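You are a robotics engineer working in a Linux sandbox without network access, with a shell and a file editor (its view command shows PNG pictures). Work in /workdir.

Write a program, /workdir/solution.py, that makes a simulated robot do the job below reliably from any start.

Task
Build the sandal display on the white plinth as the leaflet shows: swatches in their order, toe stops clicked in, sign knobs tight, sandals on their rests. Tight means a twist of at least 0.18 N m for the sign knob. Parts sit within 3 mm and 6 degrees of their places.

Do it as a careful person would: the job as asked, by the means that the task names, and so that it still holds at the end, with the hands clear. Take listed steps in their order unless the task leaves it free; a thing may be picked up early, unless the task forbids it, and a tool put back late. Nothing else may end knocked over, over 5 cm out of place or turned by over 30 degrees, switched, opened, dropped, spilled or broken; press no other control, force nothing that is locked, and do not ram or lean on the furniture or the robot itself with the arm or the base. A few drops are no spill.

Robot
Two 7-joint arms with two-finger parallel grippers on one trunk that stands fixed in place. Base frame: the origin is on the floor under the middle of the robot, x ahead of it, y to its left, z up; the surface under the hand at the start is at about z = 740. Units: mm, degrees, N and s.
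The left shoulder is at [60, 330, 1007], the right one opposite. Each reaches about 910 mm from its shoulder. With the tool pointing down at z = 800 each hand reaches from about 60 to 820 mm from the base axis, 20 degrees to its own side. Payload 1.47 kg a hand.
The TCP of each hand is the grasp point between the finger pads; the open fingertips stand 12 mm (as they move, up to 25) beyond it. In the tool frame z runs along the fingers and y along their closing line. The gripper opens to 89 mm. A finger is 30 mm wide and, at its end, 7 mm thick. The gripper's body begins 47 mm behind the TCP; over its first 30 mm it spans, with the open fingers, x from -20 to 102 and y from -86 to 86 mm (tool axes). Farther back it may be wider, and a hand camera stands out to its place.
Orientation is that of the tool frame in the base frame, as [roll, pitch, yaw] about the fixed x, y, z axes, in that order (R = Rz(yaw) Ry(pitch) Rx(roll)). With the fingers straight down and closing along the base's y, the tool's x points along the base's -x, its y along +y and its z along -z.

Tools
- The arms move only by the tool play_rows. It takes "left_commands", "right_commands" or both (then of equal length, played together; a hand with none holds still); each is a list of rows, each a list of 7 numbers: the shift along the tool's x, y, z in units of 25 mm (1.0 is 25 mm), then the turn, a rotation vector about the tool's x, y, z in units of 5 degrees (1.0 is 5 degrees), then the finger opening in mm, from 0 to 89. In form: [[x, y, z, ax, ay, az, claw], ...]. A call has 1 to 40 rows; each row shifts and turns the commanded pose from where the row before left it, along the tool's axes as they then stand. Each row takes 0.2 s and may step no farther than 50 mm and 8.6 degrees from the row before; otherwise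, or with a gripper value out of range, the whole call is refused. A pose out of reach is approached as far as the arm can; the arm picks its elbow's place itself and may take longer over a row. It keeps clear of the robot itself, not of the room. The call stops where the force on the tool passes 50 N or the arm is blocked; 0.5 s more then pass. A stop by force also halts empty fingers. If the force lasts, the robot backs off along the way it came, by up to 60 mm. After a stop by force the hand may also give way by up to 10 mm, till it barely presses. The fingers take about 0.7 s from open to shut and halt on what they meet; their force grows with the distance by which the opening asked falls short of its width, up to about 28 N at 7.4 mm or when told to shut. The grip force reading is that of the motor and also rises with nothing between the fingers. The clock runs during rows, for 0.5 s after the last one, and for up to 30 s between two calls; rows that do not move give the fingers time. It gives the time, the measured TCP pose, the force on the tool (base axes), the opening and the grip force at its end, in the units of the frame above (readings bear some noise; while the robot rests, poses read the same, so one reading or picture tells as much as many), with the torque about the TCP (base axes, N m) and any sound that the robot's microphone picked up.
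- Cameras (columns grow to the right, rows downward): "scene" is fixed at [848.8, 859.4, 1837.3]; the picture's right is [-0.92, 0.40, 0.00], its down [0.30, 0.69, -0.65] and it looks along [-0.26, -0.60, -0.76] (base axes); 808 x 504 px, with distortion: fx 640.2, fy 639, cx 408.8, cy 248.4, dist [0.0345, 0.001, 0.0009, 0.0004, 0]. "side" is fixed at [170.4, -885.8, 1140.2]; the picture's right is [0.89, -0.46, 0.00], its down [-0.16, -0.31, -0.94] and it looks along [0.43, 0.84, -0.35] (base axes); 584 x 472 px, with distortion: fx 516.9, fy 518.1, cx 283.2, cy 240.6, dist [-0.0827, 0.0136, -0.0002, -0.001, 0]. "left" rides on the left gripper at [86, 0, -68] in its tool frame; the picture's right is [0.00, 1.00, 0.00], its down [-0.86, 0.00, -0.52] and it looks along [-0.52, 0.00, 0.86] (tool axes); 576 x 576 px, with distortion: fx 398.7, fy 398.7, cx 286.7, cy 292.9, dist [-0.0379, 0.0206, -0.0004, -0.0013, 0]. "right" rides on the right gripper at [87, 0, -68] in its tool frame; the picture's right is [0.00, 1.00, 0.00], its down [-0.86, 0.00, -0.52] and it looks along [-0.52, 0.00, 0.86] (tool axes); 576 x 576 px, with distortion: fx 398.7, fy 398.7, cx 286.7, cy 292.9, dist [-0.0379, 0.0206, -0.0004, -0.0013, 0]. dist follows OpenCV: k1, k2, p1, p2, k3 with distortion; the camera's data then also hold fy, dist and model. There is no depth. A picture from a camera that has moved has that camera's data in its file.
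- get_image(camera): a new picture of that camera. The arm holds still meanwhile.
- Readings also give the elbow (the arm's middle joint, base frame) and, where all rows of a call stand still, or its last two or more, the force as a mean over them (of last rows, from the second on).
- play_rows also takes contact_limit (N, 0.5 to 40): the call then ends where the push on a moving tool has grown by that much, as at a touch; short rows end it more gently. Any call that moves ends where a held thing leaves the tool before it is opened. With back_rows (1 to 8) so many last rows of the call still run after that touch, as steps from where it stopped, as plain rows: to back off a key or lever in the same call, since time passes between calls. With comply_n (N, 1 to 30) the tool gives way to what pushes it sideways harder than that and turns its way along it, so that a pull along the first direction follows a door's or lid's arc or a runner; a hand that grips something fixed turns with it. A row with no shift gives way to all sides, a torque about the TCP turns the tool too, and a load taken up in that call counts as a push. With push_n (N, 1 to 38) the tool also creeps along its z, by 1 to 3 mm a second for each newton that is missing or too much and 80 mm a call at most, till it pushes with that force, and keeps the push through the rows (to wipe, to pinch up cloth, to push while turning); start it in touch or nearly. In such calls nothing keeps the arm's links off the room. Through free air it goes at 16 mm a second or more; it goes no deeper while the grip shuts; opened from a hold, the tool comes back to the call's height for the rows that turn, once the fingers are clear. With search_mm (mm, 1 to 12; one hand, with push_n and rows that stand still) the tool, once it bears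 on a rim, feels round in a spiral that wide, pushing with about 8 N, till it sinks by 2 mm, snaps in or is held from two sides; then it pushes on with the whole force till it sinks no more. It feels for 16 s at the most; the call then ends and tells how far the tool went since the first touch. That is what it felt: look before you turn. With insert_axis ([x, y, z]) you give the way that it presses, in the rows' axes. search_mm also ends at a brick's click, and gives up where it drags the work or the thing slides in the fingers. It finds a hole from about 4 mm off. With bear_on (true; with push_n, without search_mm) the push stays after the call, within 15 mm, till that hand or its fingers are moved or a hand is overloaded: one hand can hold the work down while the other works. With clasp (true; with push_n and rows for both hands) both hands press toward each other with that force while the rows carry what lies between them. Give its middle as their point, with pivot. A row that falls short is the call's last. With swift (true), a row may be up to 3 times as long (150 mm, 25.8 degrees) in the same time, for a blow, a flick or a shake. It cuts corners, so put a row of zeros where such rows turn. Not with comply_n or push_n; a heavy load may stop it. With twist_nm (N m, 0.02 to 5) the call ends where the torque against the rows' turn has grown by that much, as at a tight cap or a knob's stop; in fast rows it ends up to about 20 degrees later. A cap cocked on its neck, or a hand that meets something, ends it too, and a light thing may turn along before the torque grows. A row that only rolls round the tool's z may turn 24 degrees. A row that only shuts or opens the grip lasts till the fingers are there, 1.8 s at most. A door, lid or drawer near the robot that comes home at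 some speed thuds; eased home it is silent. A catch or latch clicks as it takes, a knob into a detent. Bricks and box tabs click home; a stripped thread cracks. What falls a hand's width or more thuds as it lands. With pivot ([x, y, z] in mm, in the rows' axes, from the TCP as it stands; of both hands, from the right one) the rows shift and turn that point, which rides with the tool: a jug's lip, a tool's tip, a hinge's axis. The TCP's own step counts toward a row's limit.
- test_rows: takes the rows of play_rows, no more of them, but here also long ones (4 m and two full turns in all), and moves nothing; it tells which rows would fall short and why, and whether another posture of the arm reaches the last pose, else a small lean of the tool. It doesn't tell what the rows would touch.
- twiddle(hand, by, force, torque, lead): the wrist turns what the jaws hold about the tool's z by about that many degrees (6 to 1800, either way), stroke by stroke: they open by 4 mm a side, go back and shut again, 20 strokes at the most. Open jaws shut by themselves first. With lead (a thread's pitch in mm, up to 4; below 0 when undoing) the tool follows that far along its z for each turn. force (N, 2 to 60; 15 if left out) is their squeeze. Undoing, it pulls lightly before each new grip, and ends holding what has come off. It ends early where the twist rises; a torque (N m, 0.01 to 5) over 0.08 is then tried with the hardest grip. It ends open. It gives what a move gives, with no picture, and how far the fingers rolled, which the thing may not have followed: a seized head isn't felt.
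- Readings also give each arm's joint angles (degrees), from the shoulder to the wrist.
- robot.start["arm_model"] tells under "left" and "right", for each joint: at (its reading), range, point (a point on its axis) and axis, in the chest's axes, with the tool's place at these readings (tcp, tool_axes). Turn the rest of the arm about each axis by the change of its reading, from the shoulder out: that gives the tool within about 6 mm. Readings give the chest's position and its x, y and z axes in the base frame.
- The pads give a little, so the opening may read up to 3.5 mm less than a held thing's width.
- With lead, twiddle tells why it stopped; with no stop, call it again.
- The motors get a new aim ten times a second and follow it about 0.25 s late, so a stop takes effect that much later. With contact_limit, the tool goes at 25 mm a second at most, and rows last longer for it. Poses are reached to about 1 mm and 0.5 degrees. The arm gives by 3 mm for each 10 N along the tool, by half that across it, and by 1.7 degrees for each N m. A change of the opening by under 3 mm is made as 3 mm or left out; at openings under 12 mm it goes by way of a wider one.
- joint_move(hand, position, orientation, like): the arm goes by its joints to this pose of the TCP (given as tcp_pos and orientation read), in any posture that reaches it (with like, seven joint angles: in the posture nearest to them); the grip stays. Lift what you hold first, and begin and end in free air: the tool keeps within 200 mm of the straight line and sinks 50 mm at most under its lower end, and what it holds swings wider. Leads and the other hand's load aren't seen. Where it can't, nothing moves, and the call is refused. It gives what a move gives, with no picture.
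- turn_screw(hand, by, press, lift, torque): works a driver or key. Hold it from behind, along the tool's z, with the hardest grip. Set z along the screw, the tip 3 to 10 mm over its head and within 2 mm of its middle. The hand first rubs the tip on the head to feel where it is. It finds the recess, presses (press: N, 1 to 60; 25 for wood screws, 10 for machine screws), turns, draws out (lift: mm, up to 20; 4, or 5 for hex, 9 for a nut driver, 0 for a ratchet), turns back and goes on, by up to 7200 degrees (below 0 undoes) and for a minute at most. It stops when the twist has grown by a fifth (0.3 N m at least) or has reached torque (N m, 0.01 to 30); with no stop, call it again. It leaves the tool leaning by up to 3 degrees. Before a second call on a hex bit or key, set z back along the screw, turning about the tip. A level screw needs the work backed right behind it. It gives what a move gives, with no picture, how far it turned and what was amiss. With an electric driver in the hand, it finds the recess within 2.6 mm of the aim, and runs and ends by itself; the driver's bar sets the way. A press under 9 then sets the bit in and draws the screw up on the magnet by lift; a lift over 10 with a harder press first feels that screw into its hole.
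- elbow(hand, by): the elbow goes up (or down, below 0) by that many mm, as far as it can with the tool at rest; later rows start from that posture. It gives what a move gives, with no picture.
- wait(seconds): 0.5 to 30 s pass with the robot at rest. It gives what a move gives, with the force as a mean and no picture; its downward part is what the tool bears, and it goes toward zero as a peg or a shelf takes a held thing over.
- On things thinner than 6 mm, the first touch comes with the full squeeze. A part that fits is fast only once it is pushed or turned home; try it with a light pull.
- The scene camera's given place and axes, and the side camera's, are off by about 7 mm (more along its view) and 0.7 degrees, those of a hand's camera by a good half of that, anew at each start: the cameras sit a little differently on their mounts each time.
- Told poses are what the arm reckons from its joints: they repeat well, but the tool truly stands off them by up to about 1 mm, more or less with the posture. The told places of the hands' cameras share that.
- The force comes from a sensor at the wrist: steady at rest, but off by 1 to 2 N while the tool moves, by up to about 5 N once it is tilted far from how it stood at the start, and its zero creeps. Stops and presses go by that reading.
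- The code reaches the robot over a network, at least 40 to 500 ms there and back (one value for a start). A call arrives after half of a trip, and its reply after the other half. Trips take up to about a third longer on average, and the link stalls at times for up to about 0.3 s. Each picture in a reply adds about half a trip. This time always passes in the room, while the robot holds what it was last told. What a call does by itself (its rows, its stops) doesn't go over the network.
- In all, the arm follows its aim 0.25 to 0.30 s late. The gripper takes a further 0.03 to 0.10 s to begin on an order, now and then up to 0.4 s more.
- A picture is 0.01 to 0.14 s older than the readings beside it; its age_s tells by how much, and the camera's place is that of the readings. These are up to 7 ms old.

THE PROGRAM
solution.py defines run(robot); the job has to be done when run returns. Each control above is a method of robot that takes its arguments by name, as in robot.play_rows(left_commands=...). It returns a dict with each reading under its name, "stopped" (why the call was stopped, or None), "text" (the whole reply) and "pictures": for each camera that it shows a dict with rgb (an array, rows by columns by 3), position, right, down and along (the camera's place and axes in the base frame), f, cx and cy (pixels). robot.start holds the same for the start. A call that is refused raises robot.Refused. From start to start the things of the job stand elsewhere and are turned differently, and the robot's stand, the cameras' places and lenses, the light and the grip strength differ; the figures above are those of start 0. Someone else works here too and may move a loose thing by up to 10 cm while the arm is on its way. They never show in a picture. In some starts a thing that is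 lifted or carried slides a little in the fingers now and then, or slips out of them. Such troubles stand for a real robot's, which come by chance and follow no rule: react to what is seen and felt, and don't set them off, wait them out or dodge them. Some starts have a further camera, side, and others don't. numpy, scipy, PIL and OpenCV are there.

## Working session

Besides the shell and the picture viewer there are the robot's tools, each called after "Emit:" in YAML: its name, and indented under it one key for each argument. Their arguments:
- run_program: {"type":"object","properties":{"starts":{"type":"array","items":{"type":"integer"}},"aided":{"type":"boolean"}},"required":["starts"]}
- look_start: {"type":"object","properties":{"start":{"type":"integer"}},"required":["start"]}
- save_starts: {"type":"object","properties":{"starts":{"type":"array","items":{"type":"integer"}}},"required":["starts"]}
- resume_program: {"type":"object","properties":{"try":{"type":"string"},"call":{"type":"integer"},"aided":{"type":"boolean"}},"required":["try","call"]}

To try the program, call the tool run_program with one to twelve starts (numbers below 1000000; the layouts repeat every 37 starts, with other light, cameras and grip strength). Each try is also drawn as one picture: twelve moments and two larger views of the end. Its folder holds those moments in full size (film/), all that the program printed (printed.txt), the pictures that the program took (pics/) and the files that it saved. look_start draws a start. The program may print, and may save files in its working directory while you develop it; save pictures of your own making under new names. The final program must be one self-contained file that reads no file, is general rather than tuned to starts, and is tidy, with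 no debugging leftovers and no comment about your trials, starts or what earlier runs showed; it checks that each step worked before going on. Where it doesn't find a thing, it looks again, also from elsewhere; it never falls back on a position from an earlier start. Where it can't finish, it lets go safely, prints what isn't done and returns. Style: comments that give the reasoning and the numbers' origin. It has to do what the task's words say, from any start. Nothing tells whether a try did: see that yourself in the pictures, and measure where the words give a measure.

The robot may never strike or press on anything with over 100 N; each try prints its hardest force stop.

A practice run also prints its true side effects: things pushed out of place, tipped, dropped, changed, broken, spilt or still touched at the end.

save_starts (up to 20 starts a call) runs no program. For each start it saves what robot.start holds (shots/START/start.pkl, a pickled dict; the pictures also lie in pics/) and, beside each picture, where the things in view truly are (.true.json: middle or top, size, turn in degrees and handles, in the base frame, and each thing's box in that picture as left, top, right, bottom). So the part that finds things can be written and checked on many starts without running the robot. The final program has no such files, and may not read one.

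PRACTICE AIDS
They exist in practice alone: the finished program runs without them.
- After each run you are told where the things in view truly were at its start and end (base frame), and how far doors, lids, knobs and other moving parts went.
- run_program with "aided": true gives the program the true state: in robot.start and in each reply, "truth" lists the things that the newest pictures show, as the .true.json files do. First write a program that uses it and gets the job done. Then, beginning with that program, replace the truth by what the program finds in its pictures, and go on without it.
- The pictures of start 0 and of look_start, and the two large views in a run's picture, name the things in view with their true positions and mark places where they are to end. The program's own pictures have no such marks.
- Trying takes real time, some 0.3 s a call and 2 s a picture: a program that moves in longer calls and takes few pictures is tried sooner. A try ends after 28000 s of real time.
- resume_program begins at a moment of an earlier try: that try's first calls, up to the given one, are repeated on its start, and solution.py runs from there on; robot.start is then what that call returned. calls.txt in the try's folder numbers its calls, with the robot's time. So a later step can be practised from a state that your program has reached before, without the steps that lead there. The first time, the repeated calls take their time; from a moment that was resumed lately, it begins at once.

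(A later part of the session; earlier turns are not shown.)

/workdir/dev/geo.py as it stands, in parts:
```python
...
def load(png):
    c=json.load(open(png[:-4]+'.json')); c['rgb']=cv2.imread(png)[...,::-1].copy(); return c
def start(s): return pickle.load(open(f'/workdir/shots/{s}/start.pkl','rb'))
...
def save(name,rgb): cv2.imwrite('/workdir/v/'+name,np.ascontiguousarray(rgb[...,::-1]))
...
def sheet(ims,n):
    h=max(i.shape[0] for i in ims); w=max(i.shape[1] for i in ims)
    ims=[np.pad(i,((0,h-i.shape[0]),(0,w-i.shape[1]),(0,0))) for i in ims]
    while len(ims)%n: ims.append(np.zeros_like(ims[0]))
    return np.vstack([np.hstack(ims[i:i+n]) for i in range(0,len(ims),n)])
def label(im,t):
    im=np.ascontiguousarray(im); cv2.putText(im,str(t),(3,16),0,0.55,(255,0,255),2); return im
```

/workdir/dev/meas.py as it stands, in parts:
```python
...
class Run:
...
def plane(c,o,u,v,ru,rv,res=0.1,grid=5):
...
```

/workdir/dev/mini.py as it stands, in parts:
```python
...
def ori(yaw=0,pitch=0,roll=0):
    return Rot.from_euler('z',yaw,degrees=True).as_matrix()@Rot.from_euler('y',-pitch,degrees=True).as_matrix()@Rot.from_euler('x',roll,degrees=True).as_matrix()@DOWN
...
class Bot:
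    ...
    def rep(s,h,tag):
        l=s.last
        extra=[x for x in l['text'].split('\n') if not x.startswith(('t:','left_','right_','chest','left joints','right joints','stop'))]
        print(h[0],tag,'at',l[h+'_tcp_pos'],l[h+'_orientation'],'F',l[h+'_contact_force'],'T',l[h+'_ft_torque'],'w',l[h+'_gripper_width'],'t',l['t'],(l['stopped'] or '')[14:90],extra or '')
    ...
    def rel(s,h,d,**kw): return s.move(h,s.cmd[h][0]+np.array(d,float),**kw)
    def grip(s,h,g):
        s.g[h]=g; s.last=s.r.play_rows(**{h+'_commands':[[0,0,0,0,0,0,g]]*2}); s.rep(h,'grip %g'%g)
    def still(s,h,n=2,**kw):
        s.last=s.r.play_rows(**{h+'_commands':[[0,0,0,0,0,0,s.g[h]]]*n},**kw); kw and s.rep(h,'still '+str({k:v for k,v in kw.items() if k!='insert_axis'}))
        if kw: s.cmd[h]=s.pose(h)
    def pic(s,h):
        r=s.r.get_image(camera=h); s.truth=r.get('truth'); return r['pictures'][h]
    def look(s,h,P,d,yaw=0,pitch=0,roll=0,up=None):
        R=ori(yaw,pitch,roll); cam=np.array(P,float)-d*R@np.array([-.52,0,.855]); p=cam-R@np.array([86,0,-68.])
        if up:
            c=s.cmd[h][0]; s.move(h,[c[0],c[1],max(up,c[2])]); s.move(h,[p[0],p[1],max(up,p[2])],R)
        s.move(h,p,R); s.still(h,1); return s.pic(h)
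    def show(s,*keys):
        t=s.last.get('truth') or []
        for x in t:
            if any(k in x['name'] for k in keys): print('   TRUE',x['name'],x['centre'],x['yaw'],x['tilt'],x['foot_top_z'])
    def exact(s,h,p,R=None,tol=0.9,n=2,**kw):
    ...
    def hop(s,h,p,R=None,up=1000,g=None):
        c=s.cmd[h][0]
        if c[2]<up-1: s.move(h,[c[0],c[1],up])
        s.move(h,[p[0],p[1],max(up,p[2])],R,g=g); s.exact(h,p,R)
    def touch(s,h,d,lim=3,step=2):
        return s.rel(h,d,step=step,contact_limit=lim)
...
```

View /workdir/v/a.png

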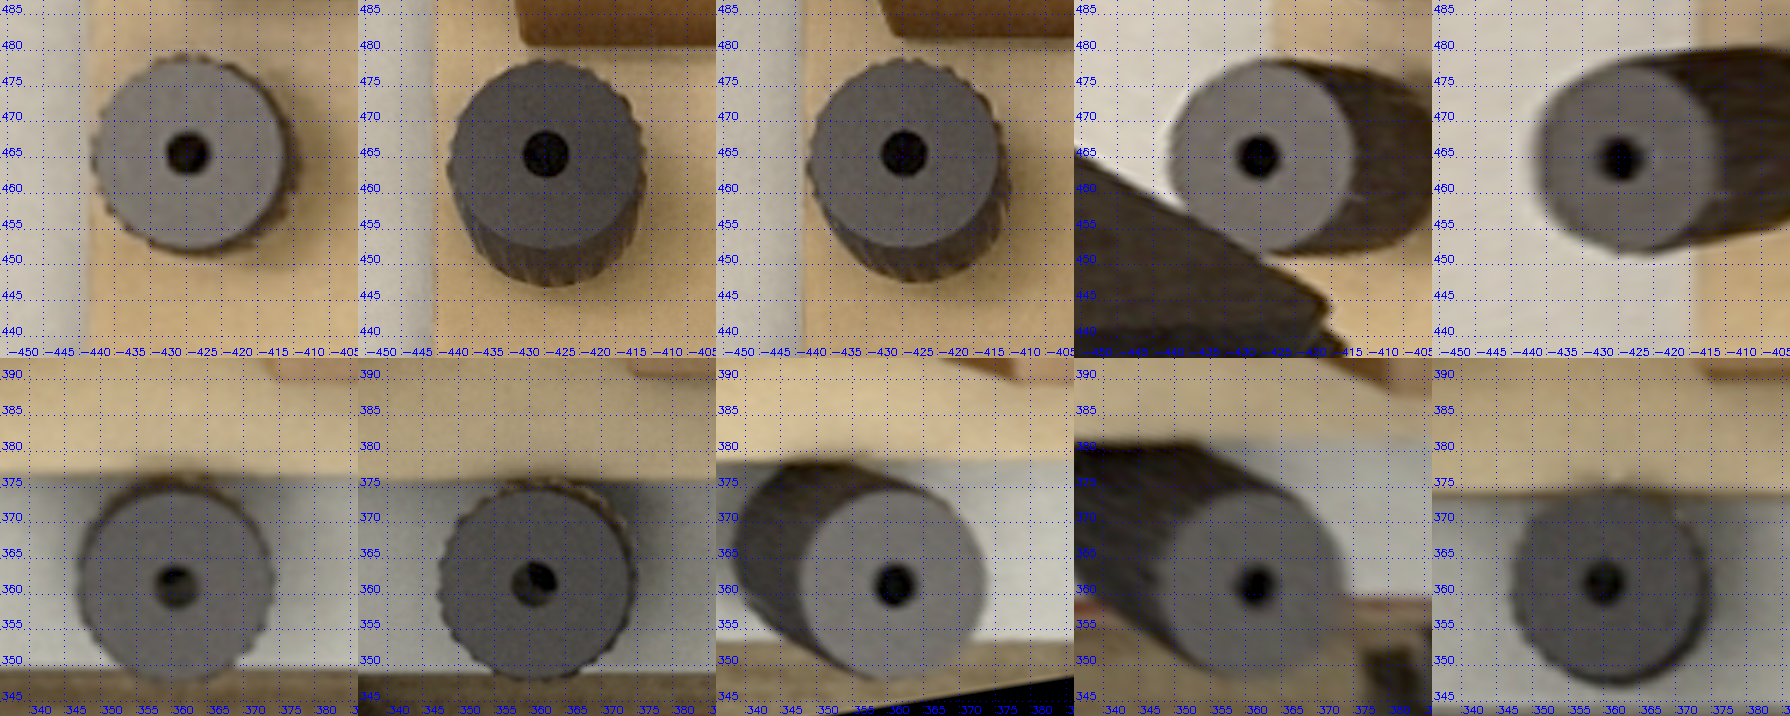

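```bash
cd /workdir; tail -1 runs/017_start0/calls.txt; cat > dev/exp.py <<'EOF'
def run(robot):
    b=Bot(robot); b.g={'left':0,'right':89}
    h='left'
    b.touch(h,[0,0,-50],3); b.show('sign'); b.grip(h,44); b.rel(h,[0,0,50]); b.show('sign')
    b.hop(h,[400,330,1100],ori(),1100)
    h='right'; o='left'
    b.hop(h,[465.3,-428,830],ori(20),1080,g=40); b.exact(h,[465.3,-428,777.5],step=10); b.grip(h,0); b.rel(h,[0,0,40],step=10); b.pic(h)
    b.hop(h,[683.5,-123,1004],ori(20),1050); b.pic(h)
    b.look(o,[683,-123,975],170,-45,62,up=1100)
    b.touch(h,[0,0,-14],3); b.pic(o)
    b.still(h,3,push_n=6,search_mm=3); b.pic(o)
    for i in range(6):
        b.last=robot.play_rows(right_commands=[[0,0,0,0,0,4.5,0]]*2,push_n=5,twist_nm=0.15); b.rep(h,'turn')
    b.pic(o)
EOF
cat dev/mini.py dev/exp.py > solution.py
```

```text
271 392.0 s get_image
```

Emit:
resume_program:
  try: "017_start0"
  call: 271
  aided: true

```text
start 0: the program ran to its end; ended at 465 s after 39 calls; force stops 0; side effects: display stop long on the floor; display nut long is still touched; picture: runs/018_start0/film.png
truly, at the start (base frame, mm): yellow leather swatch middle [748.0, -318.0, 756.0], turned -67.0 degrees; black leather swatch middle [697.0, -458.0, 756.0], turned -175.0 degrees; green leather swatch middle [729.0, -259.0, 761.0], turned 122.0 degrees; red leather swatch middle [661.0, -412.0, 761.0], turned -15.0 degrees; blue leather swatch middle [680.0, -236.0, 761.0], turned 175.0 degrees; ticket holder middle [380.0, -443.0, 762.0], turned -142.0 degrees; display ticket middle [403.0, 402.0, 773.0], turned -90.0 degrees; short post middle [565.0, 405.0, 787.0], turned 90.0 degrees; shoe rest middle [514.0, 320.0, 781.0], turned -180.0 degrees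; sign pole middle [620.0, 405.0, 853.0], turned 90.0 degrees; chalk two-strap sandal middle [515.0, 216.0, 774.0], turned -180.0 degrees; long post middle [565.0, -415.0, 802.0], turned 90.0 degrees; shoe rest middle [514.0, -330.0, 781.0], turned -180.0 degrees; sign pole middle [620.0, -415.0, 853.0], turned 90.0 degrees; chalk two-strap sandal middle [515.0, -225.0, 774.0], turned -180.0 degrees; display sign middle [703.0, 300.0, 777.0], turned -90.0 degrees
truly, at the end (base frame, mm): yellow leather swatch middle [749.0, -318.0, 756.0], turned -66.0 degrees; black leather swatch middle [697.0, -458.0, 756.0], turned -174.0 degrees; green leather swatch middle [729.0, -259.0, 761.0], turned 122.0 degrees; red leather swatch middle [661.0, -412.0, 761.0], turned -15.0 degrees; blue leather swatch middle [680.0, -236.0, 761.0], turned 175.0 degrees; ticket holder middle [380.0, -443.0, 762.0], turned -142.0 degrees; display ticket middle [403.0, 402.0, 773.0], turned -90.0 degrees; short post middle [544.0, 45.0, 802.0], turned 90.0 degrees; shoe rest middle [522.0, 45.0, 839.0], turned -180.0 degrees; sign pole middle [684.0, 113.0, 867.0], turned 90.0 degrees; chalk two-strap sandal middle [515.0, 216.0, 774.0], turned -180.0 degrees; long post middle [543.0, -55.0, 817.0], turned 90.0 degrees; shoe rest middle [521.0, -55.0, 869.0], turned -180.0 degrees; sign pole middle [684.0, -123.0, 867.0], turned 87.0 degrees; chalk two-strap sandal middle [515.0, -225.0, 774.0], turned -180.0 degrees; display sign middle [683.0, -5.0, 928.0], turned -90.0 degrees
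l to [683.5  44.8 950.4] at [683.4, 44.0, 953.7] [179.8, -24.8, -90.1] F [0.1, -0.2, 0.3] T [0.25, 0.03, -0.03] w 14.0 t 398.1  25 (left hand): the force on the tool changed by as much as was asked; the  
   TRUE sign pole [684.0, 113.0, 867.0] 90.0 0 [765.0, 970.0]
   TRUE sign pole [684.0, -123.0, 867.0] 90.0 0 [765.0, 970.0]
   TRUE display sign [683.0, -6.0, 928.0] -90.0 0 [900.0, 956.0]
l grip 44 at [683.3, 43.9, 953.6] [179.8, -24.8, -90.1] F [0.1, -0.1, -0.2] T [0.05, 0.03, -0.03] w 43.9 t 399.5  
   TRUE sign pole [684.0, 113.0, 867.0] 90.0 0 [765.0, 970.0]
   TRUE sign pole [684.0, -123.0, 867.0] 90.0 0 [765.0, 970.0]
   TRUE display sign [683.0, -6.0, 928.0] -90.0 0 [900.0, 956.0]
l to [ 683.4   44.  1100. ] at [681.8, 44.5, 1088.1] [-180.0, -25.0, -90.2] F [0.0, -0.5, -0.5] T [0.06, 0.02, -0.03] w 43.9 t 402.0  ['left hand out of reach, approached as far as the arm can: row 3 (row 3: joint 1 at its end (1 is at the shoulder); short by 11.0 mm and 0.0 degrees)']
r grip 0 at [465.3, -428.3, 777.6] [-179.9, -0.1, -160.3] F [-0.1, 0.0, 0.2] T [-0.01, -0.01, 0.01] w 26.8 t 422.5  
r to [ 683.5 -123.  1050. ] at [677.4, -132.4, 1049.2] [-179.9, 0.2, -160.2] F [-0.1, 0.1, 0.1] T [0.0, 0.0, 0.02] w 26.8 t 429.7  ['right hand out of reach, approached as far as the arm can: row 10 (row 10: joint 1 at its end (1 is at the shoulder); short by 10.0 mm and 0.0 degrees)']
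r to [ 683.5 -123.   990. ] at [683.5, -122.7, 990.4] [180.0, 0.0, -160.0] F [0.0, -0.3, 1.8] T [-0.14, -0.01, 0.0] w 26.8 t 440.2  
r still {'push_n': 6, 'search_mm': 3} at [685.2, -122.8, 989.9] [179.8, 0.2, -161.2] F [-0.1, 0.2, 5.3] T [-0.02, 0.05, 0.01] w 26.8 t 457.7  ['the right tool went since the first touch: [1.9, 0.1, -0.1]']
r turn at [685.1, -122.0, 990.1] [180.0, 0.2, 155.1] F [-0.5, -0.2, 5.1] T [-0.12, 0.07, 0.03] w 26.8 t 459.0  
r turn at [685.0, -123.0, 990.0] [179.9, 0.2, 110.1] F [-0.4, -0.8, 4.8] T [-0.26, 0.12, 0.02] w 26.8 t 460.1  
r turn at [685.0, -123.0, 989.9] [-180.0, 0.0, 65.3] F [-0.1, -0.2, 3.8] T [-0.22, 0.01, 0.03] w 26.8 t 461.2  
r turn at [685.3, -123.4, 989.7] [180.0, -0.1, 20.0] F [-0.8, -0.4, 4.3] T [-0.2, 0.17, 0.05] w 26.8 t 462.4  
r turn at [684.9, -122.9, 989.6] [179.7, -0.1, -25.0] F [-0.5, 0.0, 3.6] T [-0.13, 0.1, 0.04] w 26.8 t 463.5  
r turn at [684.7, -123.4, 989.5] [179.8, 0.0, -70.1] F [-1.0, -0.9, 4.1] T [-0.26, 0.21, 0.04] w 26.8 t 464.6
```

```bash
cd /workdir/dev; cut -c1-330 ../runs/018_start0/printed.txt | grep -v "pole" | head -22; python3 -c "
from geo import *
fs=sorted(glob.glob('../runs/018_start0/pics/*.png'))
ims=[label(cv2.resize(load(f)['rgb'][::-1,::-1][130:430,140:440],(450,450),interpolation=cv2.INTER_CUBIC),f.split('/')[-1][:5]) for f in fs[-6:]]
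save('a.png',sheet(ims,3))
"
```

```text
l to [683.5  44.8 950.4] at [683.4, 44.0, 953.7] [179.8, -24.8, -90.1] F [0.1, -0.2, 0.3] T [0.25, 0.03, -0.03] w 14.0 t 398.1  25 (left hand): the force on the tool changed by as much as was asked; the  
   TRUE display sign [683.0, -6.0, 928.0] -90.0 0 [900.0, 956.0]
l grip 44 at [683.3, 43.9, 953.6] [179.8, -24.8, -90.1] F [0.1, -0.1, -0.2] T [0.05, 0.03, -0.03] w 43.9 t 399.5  
   TRUE display sign [683.0, -6.0, 928.0] -90.0 0 [900.0, 956.0]
l to [ 683.4   44.  1100. ] at [681.8, 44.5, 1088.1] [-180.0, -25.0, -90.2] F [0.0, -0.5, -0.5] T [0.06, 0.02, -0.03] w 43.9 t 402.0  ['left hand out of reach, approached as far as the arm can: row 3 (row 3: joint 1 at its end (1 is at the shoulder); short by 11.0 mm and 0.0 degrees)']
r grip 0 at [465.3, -428.3, 777.6] [-179.9, -0.1, -160.3] F [-0.1, 0.0, 0.2] T [-0.01, -0.01, 0.01] w 26.8 t 422.5  
r to [ 683.5 -123.  1050. ] at [677.4, -132.4, 1049.2] [-179.9, 0.2, -160.2] F [-0.1, 0.1, 0.1] T [0.0, 0.0, 0.02] w 26.8 t 429.7  ['right hand out of reach, approached as far as the arm can: row 10 (row 10: joint 1 at its end (1 is at the shoulder); short by 10.0 mm and 0.0 degrees)']
r to [ 683.5 -123.   990. ] at [683.5, -122.7, 990.4] [180.0, 0.0, -160.0] F [0.0, -0.3, 1.8] T [-0.14, -0.01, 0.0] w 26.8 t 440.2  
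r still {'push_n': 6, 'search_mm': 3} at [685.2, -122.8, 989.9] [179.8, 0.2, -161.2] F [-0.1, 0.2, 5.3] T [-0.02, 0.05, 0.01] w 26.8 t 457.7  ['the right tool went since the first touch: [1.9, 0.1, -0.1]']
r turn at [685.1, -122.0, 990.1] [180.0, 0.2, 155.1] F [-0.5, -0.2, 5.1] T [-0.12, 0.07, 0.03] w 26.8 t 459.0  
r turn at [685.0, -123.0, 990.0] [179.9, 0.2, 110.1] F [-0.4, -0.8, 4.8] T [-0.26, 0.12, 0.02] w 26.8 t 460.1  
r turn at [685.0, -123.0, 989.9] [-180.0, 0.0, 65.3] F [-0.1, -0.2, 3.8] T [-0.22, 0.01, 0.03] w 26.8 t 461.2  
r turn at [685.3, -123.4, 989.7] [180.0, -0.1, 20.0] F [-0.8, -0.4, 4.3] T [-0.2, 0.17, 0.05] w 26.8 t 462.4  
r turn at [684.9, -122.9, 989.6] [179.7, -0.1, -25.0] F [-0.5, 0.0, 3.6] T [-0.13, 0.1, 0.04] w 26.8 t 463.5  
r turn at [684.7, -123.4, 989.5] [179.8, 0.0, -70.1] F [-1.0, -0.9, 4.1] T [-0.26, 0.21, 0.04] w 26.8 t 464.6  
```

View /workdir/v/a.png

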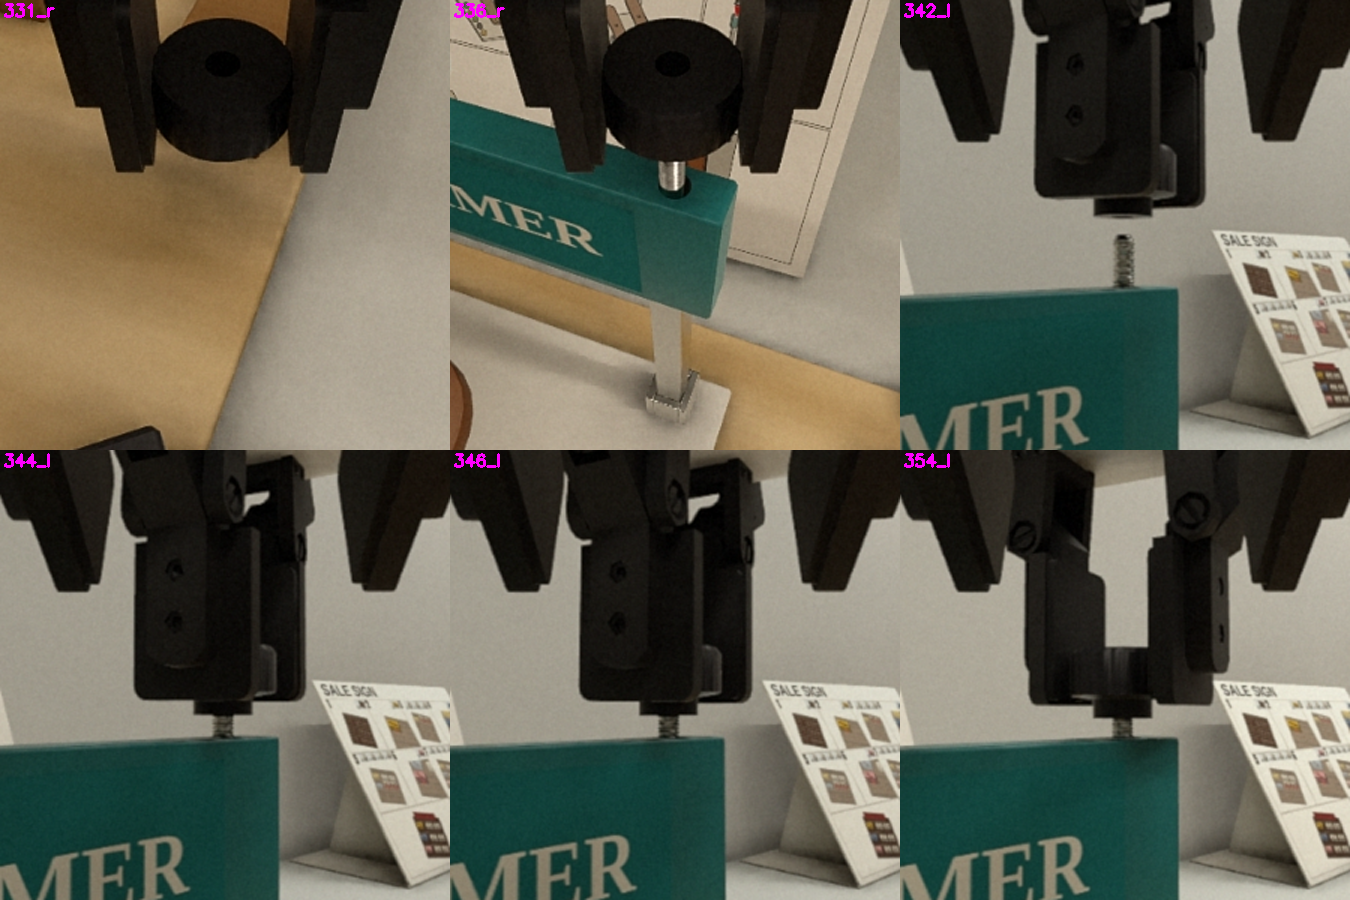

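```bash
cd /workdir; tail -1 runs/018_start0/calls.txt; cat > dev/exp.py <<'EOF'
def run(robot):
    b=Bot(robot); b.g={'left':89,'right':0}
    h='right'; o='left'
    for i in range(8):
        b.last=robot.twiddle(hand=h,by=720,force=20,torque=0.22,lead=1.0); b.rep(h,'tw'); print(b.last['stopped']); b.pic(o)
        if 'twist' in b.last['text'] or b.last['stopped']: break
EOF
cat dev/mini.py dev/exp.py > solution.py
```

```text
310 464.7 s get_image
```

Emit:
resume_program:
  try: "018_start0"
  call: 310
  aided: true

```text
start 0: the program ran to its end; ended at 610 s after 6 calls; force stops 0; side effects: display stop long on the floor; picture: runs/019_start0/film.png
truly, at the start (base frame, mm): yellow leather swatch middle [748.0, -318.0, 756.0], turned -67.0 degrees; black leather swatch middle [697.0, -458.0, 756.0], turned -175.0 degrees; green leather swatch middle [729.0, -259.0, 761.0], turned 122.0 degrees; red leather swatch middle [661.0, -412.0, 761.0], turned -15.0 degrees; blue leather swatch middle [680.0, -236.0, 761.0], turned 175.0 degrees; ticket holder middle [380.0, -443.0, 762.0], turned -142.0 degrees; display ticket middle [403.0, 402.0, 773.0], turned -90.0 degrees; short post middle [565.0, 405.0, 787.0], turned 90.0 degrees; shoe rest middle [514.0, 320.0, 781.0], turned -180.0 degrees; sign pole middle [620.0, 405.0, 853.0], turned 90.0 degrees; chalk two-strap sandal middle [515.0, 216.0, 774.0], turned -180.0 degrees; long post middle [565.0, -415.0, 802.0], turned 90.0 degrees; shoe rest middle [514.0, -330.0, 781.0], turned -180.0 degrees; sign pole middle [620.0, -415.0, 853.0], turned 90.0 degrees; chalk two-strap sandal middle [515.0, -225.0, 774.0], turned -180.0 degrees; display sign middle [703.0, 300.0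, 777.0], turned -90.0 degrees
truly, at the end (base frame, mm): yellow leather swatch middle [749.0, -318.0, 756.0], turned -65.0 degrees; black leather swatch middle [697.0, -458.0, 756.0], turned -174.0 degrees; green leather swatch middle [729.0, -259.0, 761.0], turned 122.0 degrees; red leather swatch middle [661.0, -412.0, 761.0], turned -15.0 degrees; blue leather swatch middle [680.0, -236.0, 761.0], turned 175.0 degrees; ticket holder middle [380.0, -443.0, 762.0], turned -142.0 degrees; display ticket middle [404.0, 402.0, 773.0], turned -90.0 degrees; short post middle [544.0, 45.0, 802.0], turned 90.0 degrees; shoe rest middle [522.0, 45.0, 839.0], turned -180.0 degrees; sign pole middle [682.0, 113.0, 868.0], turned 90.0 degrees; chalk two-strap sandal middle [515.0, 216.0, 774.0], turned -180.0 degrees; long post middle [544.0, -55.0, 817.0], turned 90.0 degrees; shoe rest middle [521.0, -55.0, 869.0], turned -180.0 degrees; sign pole middle [684.0, -123.0, 867.0], turned 88.0 degrees; chalk two-strap sandal middle [515.0, -225.0, 774.0], turned -180.0 degrees; display sign middle [682.0, -4.0, 928.0], turned -89.0 degrees
r tw at [684.8, -122.6, 987.8] [179.4, 0.0, -69.5] F [0.1, 0.1, 0.2] T [-0.02, 0.01, -0.01] w 41.6 t 514.0  ['fingers rolled: 720.0', 'strokes: 5']
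None
r tw at [687.5, -122.3, 984.7] [179.1, 0.0, -69.3] F [-0.1, 0.1, 0.0] T [-0.01, -0.01, 0.0] w 41.6 t 564.8  ['fingers rolled: 720.0', 'strokes: 5']
None
r tw at [685.5, -121.9, 984.9] [179.5, 0.3, 52.2] F [0.1, 0.0, 0.0] T [0.0, 0.02, 0.0] w 40.8 t 610.1 he wrist rose to the torque asked for ['fingers rolled: 461.0', 'strokes: 5']
the twist at the wrist rose to the torque asked for
```

```bash
cd /workdir/dev; python3 -c "
from geo import *
fs=sorted(glob.glob('../runs/019_start0/pics/*.png'))
ims=[label(cv2.resize(load(f)['rgb'][::-1,::-1][230:370,220:360],(420,420),interpolation=cv2.INTER_CUBIC),f.split('/')[-1][:5]) for f in fs[-8:]]
save('a.png',sheet(ims,4))
"
```

```text
(no output)
```

View /workdir/v/a.png

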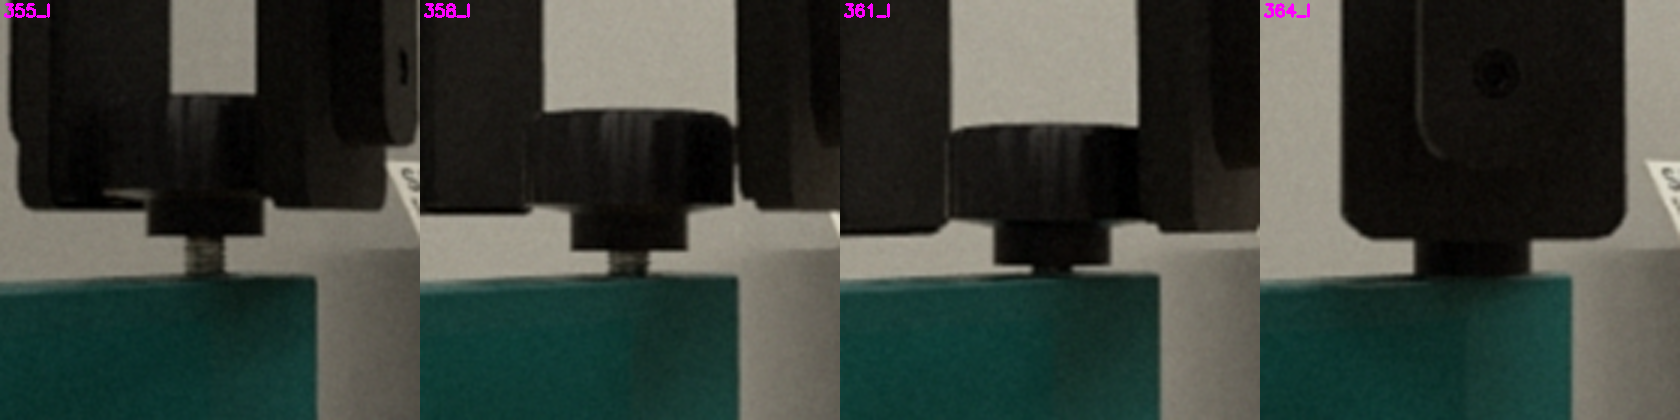

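```bash
cd /workdir/dev; python3 -c "
from meas import *
st=start(0)
for h in ('left','right'):
    m=st['arm_model'][h]
    print(h,{k:v for k,v in m.items() if k!='joints'} if isinstance(m,dict) else '')
    for j in (m['joints'] if isinstance(m,dict) and 'joints' in m else []): print('  ',j)
print([k for k in st.keys()])
r=Run('005')
a=plane(r(50),[0,0,749],[0,1,0],[1,0,0],(150,470),(340,760),0.45,20)
b=plane(r(147),[0,0,749],[0,1,0],[1,0,0],(-480,-160),(340,760),0.45,20)
save('a.png',np.hstack([b,a]))
"
```

```text
left {'at': [39.63, -13.43, -13.79, 121.47, -3.35, 71.62, -152.72], 'range': [[-175.0, 175.0], [-116.0, 118.0], [-175.0, 175.0], [-3.0, 181.0], [-175.0, 175.0], [-95.0, 178.0], [-175.0, 175.0]], 'point': [[60.0, 330.0, 0.0], [60.0, 330.0, 0.0], [7.6, 373.4, 285.0], [53.8, 351.4, 296.8], [366.5, 195.4, 262.2], [366.5, 195.4, 262.2], [434.0, 160.6, 165.2]], 'axis': [[0.0, 0.0, -1.0], [0.6378, 0.7702, 0.0], [0.1789, -0.1481, -0.9727], [0.4409, 0.8959, -0.0553], [-0.8436, 0.4346, 0.3154], [0.458, 0.8889, 0.0], [0.0001, -0.0001, 1.0]], 'slides': [False, False, False, False, False, False, False], 'tcp': [434.0, 160.6, 15.4], 'tool_axes': [[-1.0, -0.0003, 0.0001], [-0.0003, 1.0, 0.0001], [-0.0001, 0.0001, -1.0]]}
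right {'at': [84.59, -24.65, -49.71, 115.33, -18.8, 81.58, -139.57], 'range': [[-175.0, 175.0], [-116.0, 118.0], [-175.0, 175.0], [-3.0, 181.0], [-175.0, 175.0], [-95.0, 178.0], [-175.0, 175.0]], 'point': [[60.0, -330.0, 0.0], [60.0, -330.0, 0.0], [48.5, -451.6, 266.3], [91.3, -424.7, 280.5], [373.5, -217.1, 303.3], [373.5, -217.1, 303.3], [431.5, -167.8, 206.4]], 'axis': [[0.0, 0.0, 1.0], [-0.9955, 0.0943, 0.0], [-0.0393, -0.4151, 0.9089], [-0.5784, 0.7512, 0.3181], [0.7533, 0.6415, -0.1452], [-0.6484, 0.7613, -0.0009], [0.0015, 0.0001, -1.0]], 'slides': [False, False, False, False, False, False, False], 'tcp': [431.7, -167.7, 56.6], 'tool_axes': [[-1.0, 0.0001, -0.0015], [0.0001, 1.0, 0.0001], [0.0015, 0.0001, -1.0]]}
['stopped', 'text', 't', 'left_tcp_pos', 'left_orientation', 'left_contact_force', 'left_ft_torque', 'left_gripper_width', 'left_finger_force', 'left_joint angles', 'left_elbow', 'right_tcp_pos', 'right_orientation', 'right_contact_force', 'right_ft_torque', 'right_gripper_width', 'right_finger_force', 'right_joint angles', 'right_elbow', 'chest position', 'chest axes', 'pictures', 'arm_model']
```

View /workdir/v/a.png

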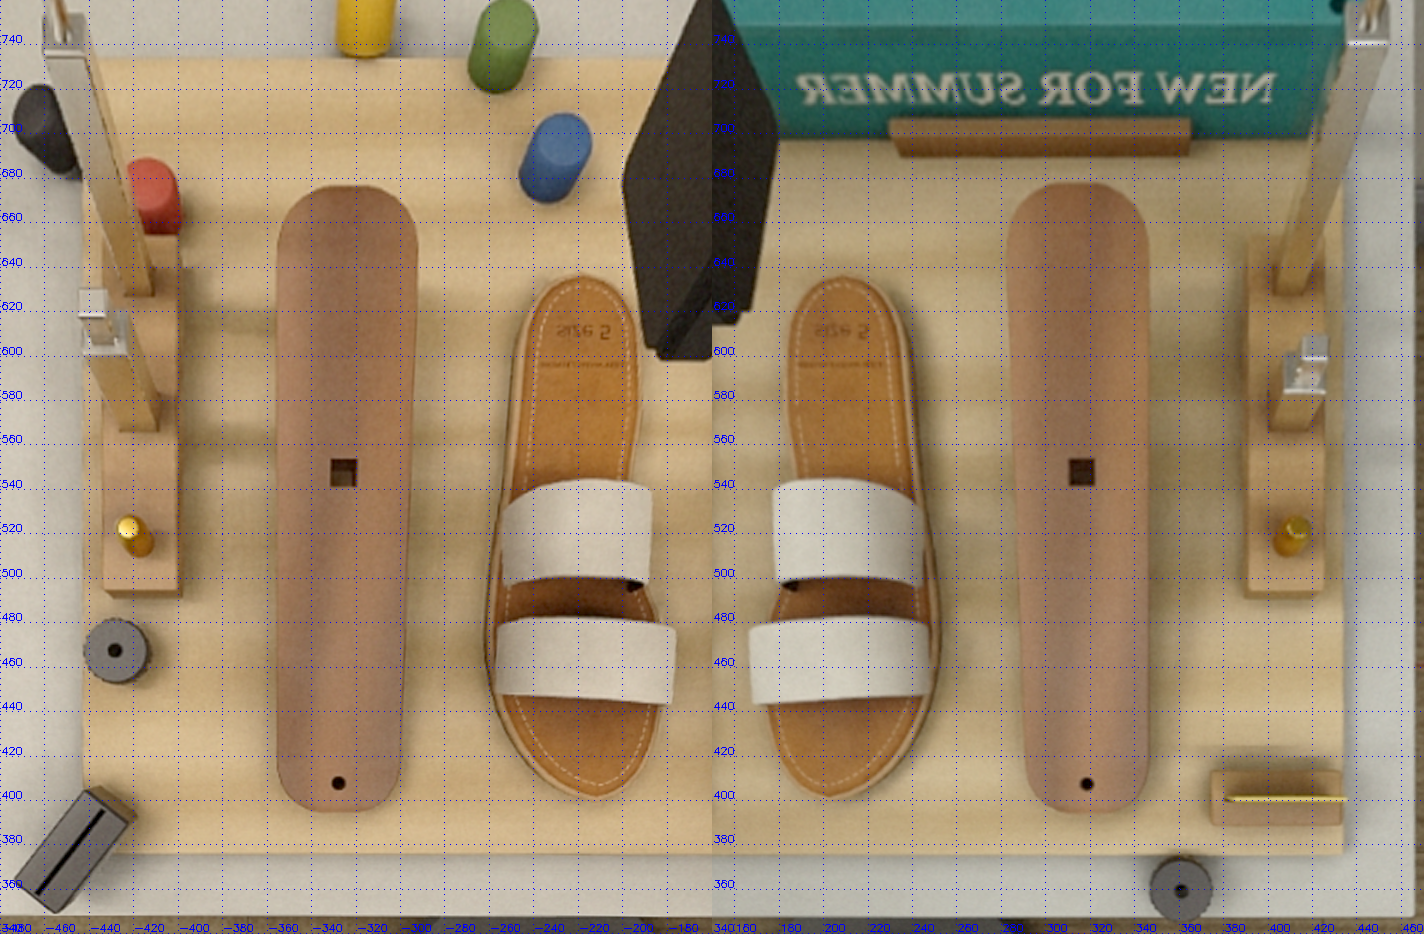

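```bash
cd /workdir; cat > dev/exp.py <<'EOF'
def run(robot):
    b=Bot(robot); b.g={'left':89,'right':89}
    b.hop('right',[350,-430,1100],ori(),1100)
    h='left'
    b.hop(h,[400,330,1100],ori(),1100)
    b.look(h,[703,300,755],230,0,-10); b.look(h,[535,320,755],170,0,-31); b.look(h,[535,320,755],200,0,15)
    b.look(h,[515,216,765],260,0,-31,up=1000); b.look(h,[600,216,765],200,0,-31);  b.look(h,[430,216,765],200,0,-31)
    b.look(h,[515,216,765],260,-60,10,up=1000)
    b.look(h,[403,402,770],150,0,15,up=1000); b.look(h,[403,402,770],150,0,-31); b.look(h,[403,402,770],150,90,0)
    b.hop(h,[400,430,1100],ori(),1100)
    h='right'
    b.look(h,[380,-443,770],140,0,-31,up=1000); b.look(h,[380,-443,770],150,38,20); b.look(h,[380,-443,770],150,-52,20)
    b.look(h,[535,-330,755],170,0,-31,up=1000)
    b.look(h,[680,-236,761],140,0,20,up=1000); b.look(h,[729,-259,761],140,-20,20)
    b.hop(h,[680,-236,830],ori(),1000,g=50); b.exact(h,[680,-236,790],step=10); b.grip(h,0); b.rel(h,[0,0,40],step=10); b.pic(h)
    b.hop(h,[400,-100,950],ori(-45),1000)
    b.look('left',[400,-100,921],150,-45,59,up=1050)
    b.look('left',[400,-100,921],150,-45,75)
    b.hop('left',[400,430,1100],ori(),1100)
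    b.hop(h,[680,-236,830],ori(),1000); b.touch(h,[0,0,-42]); b.grip(h,50); b.rel(h,[0,0,60])
EOF
cat dev/mini.py dev/exp.py > solution.py
```

```text
(no output)
```

Emit:
resume_program:
  try: "019_start0"
  call: 316
  aided: true

```text
start 0: the program ran to its end; ended at 752 s after 115 calls; force stops 1, the hardest at 52 N; side effects: display stop long on the floor; picture: runs/020_start0/film.png
truly, at the start (base frame, mm): yellow leather swatch middle [748.0, -318.0, 756.0], turned -67.0 degrees; black leather swatch middle [697.0, -458.0, 756.0], turned -175.0 degrees; green leather swatch middle [729.0, -259.0, 761.0], turned 122.0 degrees; red leather swatch middle [661.0, -412.0, 761.0], turned -15.0 degrees; blue leather swatch middle [680.0, -236.0, 761.0], turned 175.0 degrees; ticket holder middle [380.0, -443.0, 762.0], turned -142.0 degrees; display ticket middle [403.0, 402.0, 773.0], turned -90.0 degrees; short post middle [565.0, 405.0, 787.0], turned 90.0 degrees; shoe rest middle [514.0, 320.0, 781.0], turned -180.0 degrees; sign pole middle [620.0, 405.0, 853.0], turned 90.0 degrees; chalk two-strap sandal middle [515.0, 216.0, 774.0], turned -180.0 degrees; long post middle [565.0, -415.0, 802.0], turned 90.0 degrees; shoe rest middle [514.0, -330.0, 781.0], turned -180.0 degrees; sign pole middle [620.0, -415.0, 853.0], turned 90.0 degrees; chalk two-strap sandal middle [515.0, -225.0, 774.0], turned -180.0 degrees; display sign middle [703.0, 300.0, 777.0], turned -90.0 degrees
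truly, at the end (base frame, mm): yellow leather swatch middle [749.0, -318.0, 756.0], turned -65.0 degrees; black leather swatch middle [697.0, -458.0, 756.0], turned -174.0 degrees; green leather swatch middle [729.0, -259.0, 761.0], turned 122.0 degrees; red leather swatch middle [661.0, -412.0, 761.0], turned -15.0 degrees; blue leather swatch middle [680.0, -235.0, 761.0], turned 175.0 degrees; ticket holder middle [380.0, -443.0, 762.0], turned -142.0 degrees; display ticket middle [404.0, 402.0, 773.0], turned -90.0 degrees; short post middle [544.0, 45.0, 802.0], turned 90.0 degrees; shoe rest middle [522.0, 45.0, 839.0], turned -180.0 degrees; sign pole middle [684.0, 113.0, 867.0], turned 90.0 degrees; chalk two-strap sandal middle [515.0, 216.0, 774.0], turned -180.0 degrees; long post middle [544.0, -55.0, 817.0], turned 90.0 degrees; shoe rest middle [521.0, -55.0, 869.0], turned -180.0 degrees; sign pole middle [684.0, -123.0, 867.0], turned 88.0 degrees; chalk two-strap sandal middle [515.0, -225.0, 774.0], turned -180.0 degrees; display sign middle [683.0, -4.0, 928.0], turned -90.0 degrees
-0.6] T [0.02, 0.05, -0.03] w 88.4 t 650.8  ['left hand out of reach, approached as far as the arm can: row 1 (row 1: joint 2, 7 at its end (1 is at the shoulder); short by 21.0 mm and 0.0 degrees)']
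r to [ 369.7 -451.1  829.4] at [383.5, -446.3, 824.5] [176.8, 6.8, -152.5] F [-0.2, 0.4, 0.3] T [-0.06, -0.01, -0.01] w 88.8 t 679.7  ['right hand out of reach, approached as far as the arm can: row 7 (row 7: joint 2, 7 at its end (1 is at the shoulder); short by 7.0 mm and 8.0 degrees)']
r grip 0 at [680.4, -235.2, 790.7] [180.0, 0.0, -179.9] F [-0.1, 0.2, -0.2] T [-0.02, -0.03, 0.0] w 26.0 t 715.1  
l to [360.3 -60.3 944.3] at [360.3, -64.6, 977.7] [-176.9, 56.3, 137.3] F [-4.4, 6.9, -0.2] T [-0.12, -0.17, -0.22] w 88.4 t 730.3  2 (left hand): the force on the tool passed its limit at 52 N (the readings 
l to [ 360.3  -64.6 1100. ] at [363.0, -66.6, 1090.4] [-177.3, 59.0, 137.7] F [-0.3, -0.5, -0.7] T [0.0, -0.02, -0.02] w 88.4 t 732.8  ['left hand out of reach, approached as far as the arm can: row 4 (row 4: the arm would meet the other arm; short by 11.0 mm and 0.0 degrees)']
l to [ 400  430 1100] at [363.0, -61.4, 1090.0] [-177.0, 58.6, 138.4] F [0.1, -0.5, -0.6] T [0.03, 0.03, -0.05] w 88.4 t 733.7  ['left hand out of reach, approached as far as the arm can: row 1 (row 1: the arm would meet the other arm; short by 34.0 mm and 5.0 degrees)']
l to [ 400  430 1100] at [363.2, -61.4, 1090.0] [-177.0, 58.6, 138.5] F [0.1, -0.5, -0.4] T [0.03, 0.04, -0.05] w 88.4 t 734.6  ['left hand out of reach, approached as far as the arm can: row 1 (row 1: the arm would meet the other arm; short by 38.0 mm and 6.0 degrees)']
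l to [ 400  430 1100] at [363.2, -61.4, 1090.0] [-177.0, 58.6, 138.5] F [0.2, -0.4, -0.7] T [0.0, 0.02, -0.07] w 88.4 t 736.4  ['left hand out of reach, approached as far as the arm can: row 1 (row 1: the arm would meet the other arm; short by 38.0 mm and 0.0 degrees)']
l to [ 400  430 1100] at [363.2, -61.4, 1090.0] [-177.0, 58.6, 138.5] F [0.1, -0.4, -0.7] T [0.0, 0.02, -0.06] w 88.4 t 737.2  ['left hand out of reach, approached as far as the arm can: row 1 (row 1: the arm would meet the other arm; short by 38.0 mm and 0.0 degrees)']
r to [ 680. -236.  788.] at [680.5, -235.2, 790.9] [-179.8, -0.5, 179.7] F [0.0, 0.0, 0.3] T [-0.01, -0.02, 0.0] w 26.0 t 750.1  21 (right hand): the force on the tool changed by as much as was asked; the 
r grip 50 at [680.4, -235.1, 790.9] [-179.8, -0.5, 179.7] F [0.0, 0.1, -0.1] T [-0.02, 0.01, 0.0] w 49.7 t 751.3
```

```bash
cd /workdir/dev; python3 -c "
from geo import *
fs=sorted(glob.glob('../runs/020_start0/pics/*.png'))
ims=[label(cv2.resize(load(f)['rgb'][::-1,::-1],(360,360),interpolation=cv2.INTER_AREA),f.split('/')[-1][:5]) for f in fs[-20:]]
save('a.png',sheet(ims,5))
"
```

```text
(no output)
```

View /workdir/v/a.png

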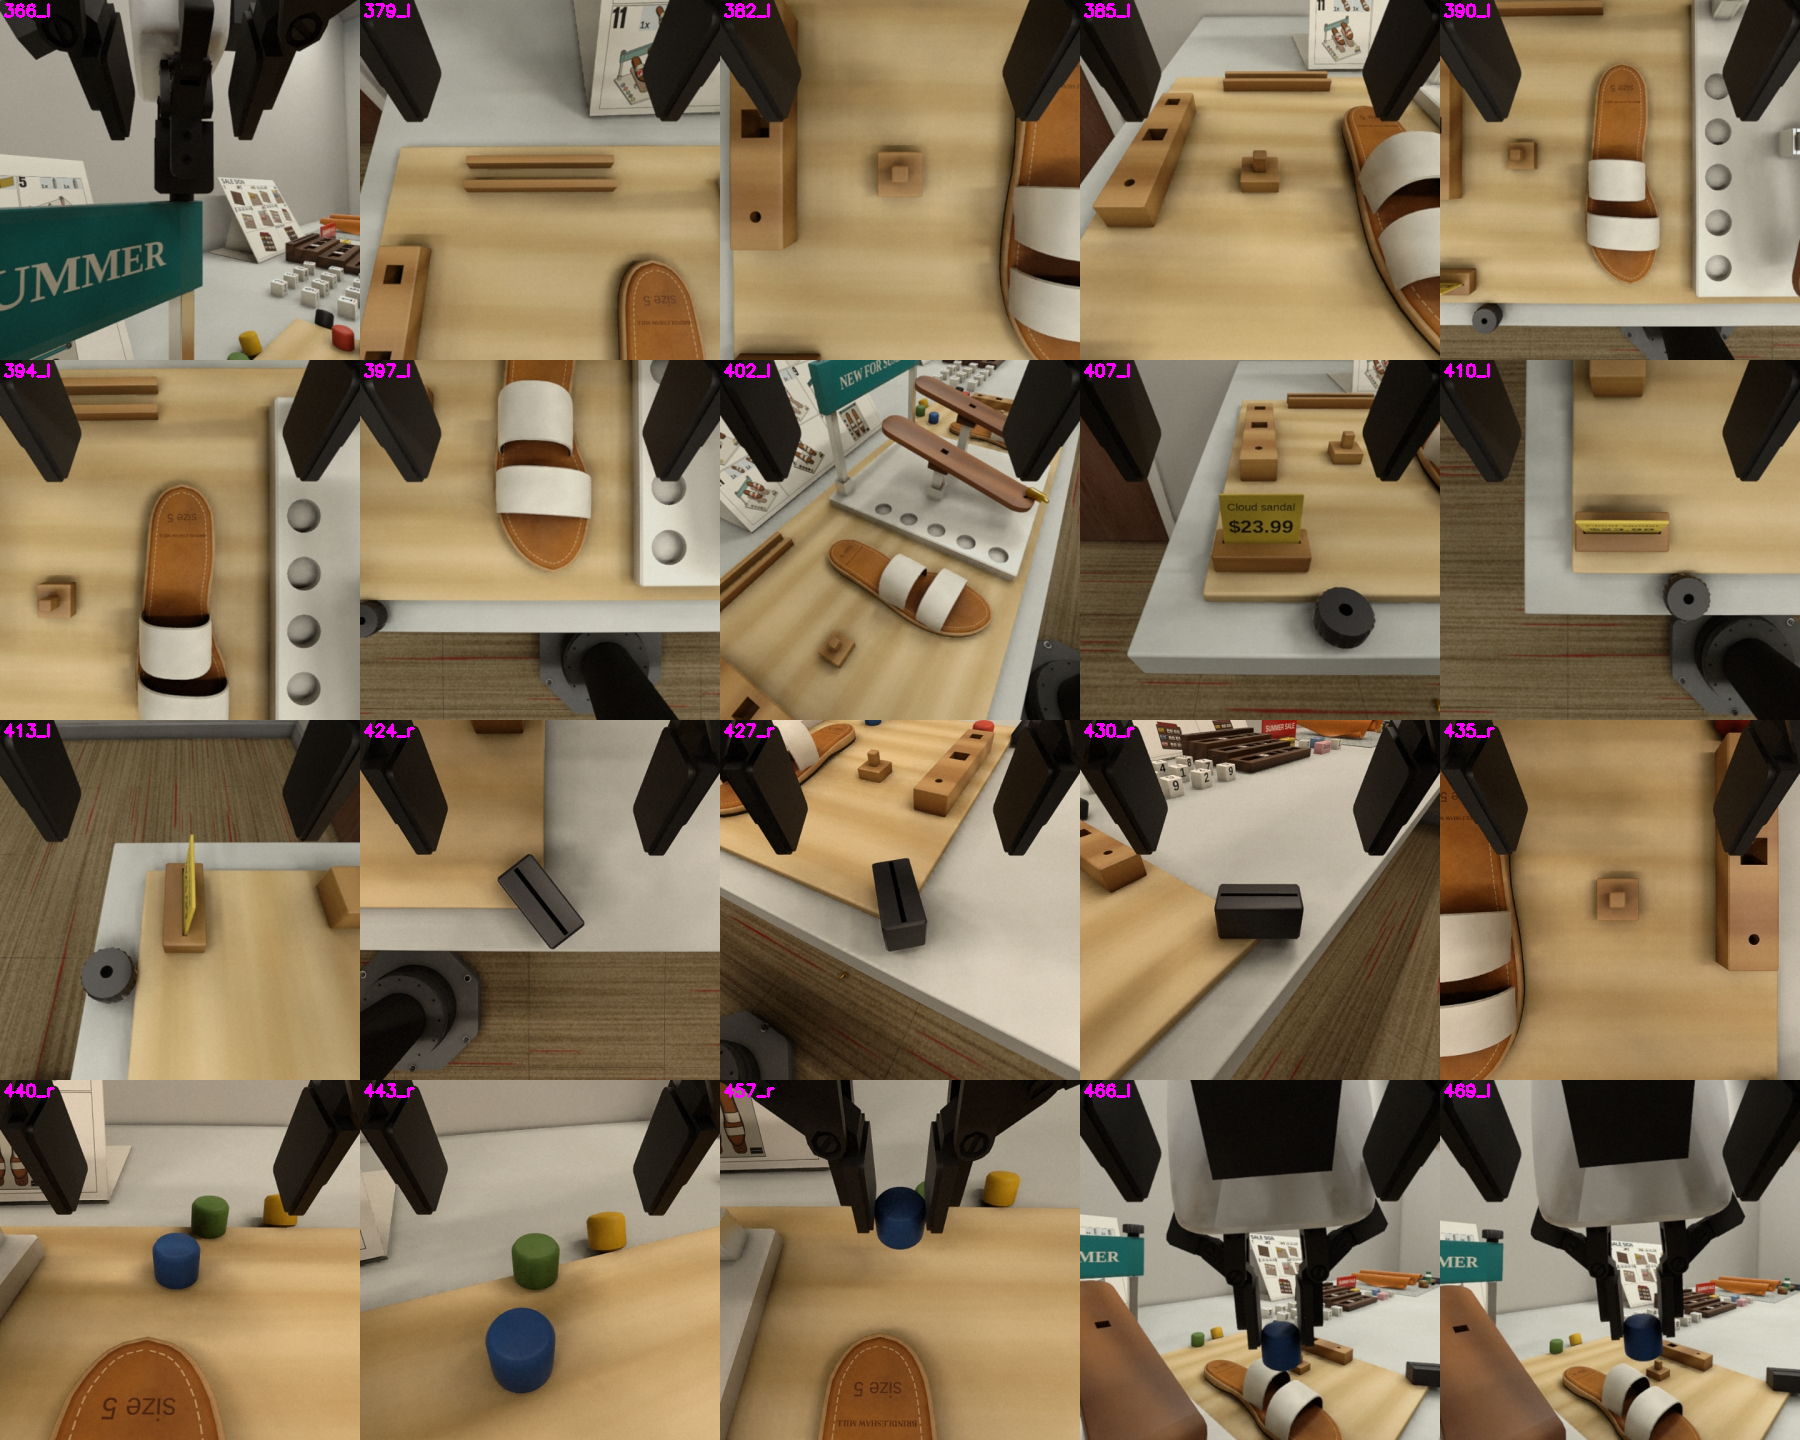

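```bash
cd /workdir/dev; python3 -c "
from meas import *
r=Run('020','005')
def tp(n,x0,x1,y0,y1,z,res,g): return plane(r(n),[0,0,z],[0,-1,0],[1,0,0],(-y1,-y0),(x0,x1),res,g)
a=[tp(379,680,730,225,375,763,0.2,10), tp(382,515,555,300,340,761,0.1,5), tp(385,515,555,300,340,761,0.1,5)]
u=np.array([np.cos(np.radians(38)),np.sin(np.radians(38)),0]); v=np.array([-u[1],u[0],0])
b=[plane(r(424),[380,-443,775],u,v,(-30,30),(-18,18),0.08,5), plane(r(430),np.array([380,-443,0])+v*12,-u,[0,0,1],(-30,30),(745,781),0.08,5)]
c=r(466); d=np.array([400,-100,0])-c['position']*np.array([1,1,0]); d/=np.linalg.norm(d); s=np.array([d[1],-d[0],0])
e=[plane(r(466),[399.6,-100.3,0],s,[0,0,1],(-18,18),(900,940),0.08,2), plane(r(440),[680,-236,0],[0,-1,0],[0,0,1],(-18,18),(740,785),0.09,2), plane(r(407),[402,402,0],[0,-1,0],[0,0,1],(-35,35),(745,800),0.11,5)]
print(c['position'],r(440)['position'])
save('a.png',sheet([np.hstack([np.pad(i,((0,400-i.shape[0]),(0,0),(0,0))) for i in a]),np.hstack(b),np.hstack([i[:500] for i in e])],1))
"
```

```text
[298.79269687  -5.01425279 946.55115787] [ 572.2942582  -236.29174318  850.30215213]
```

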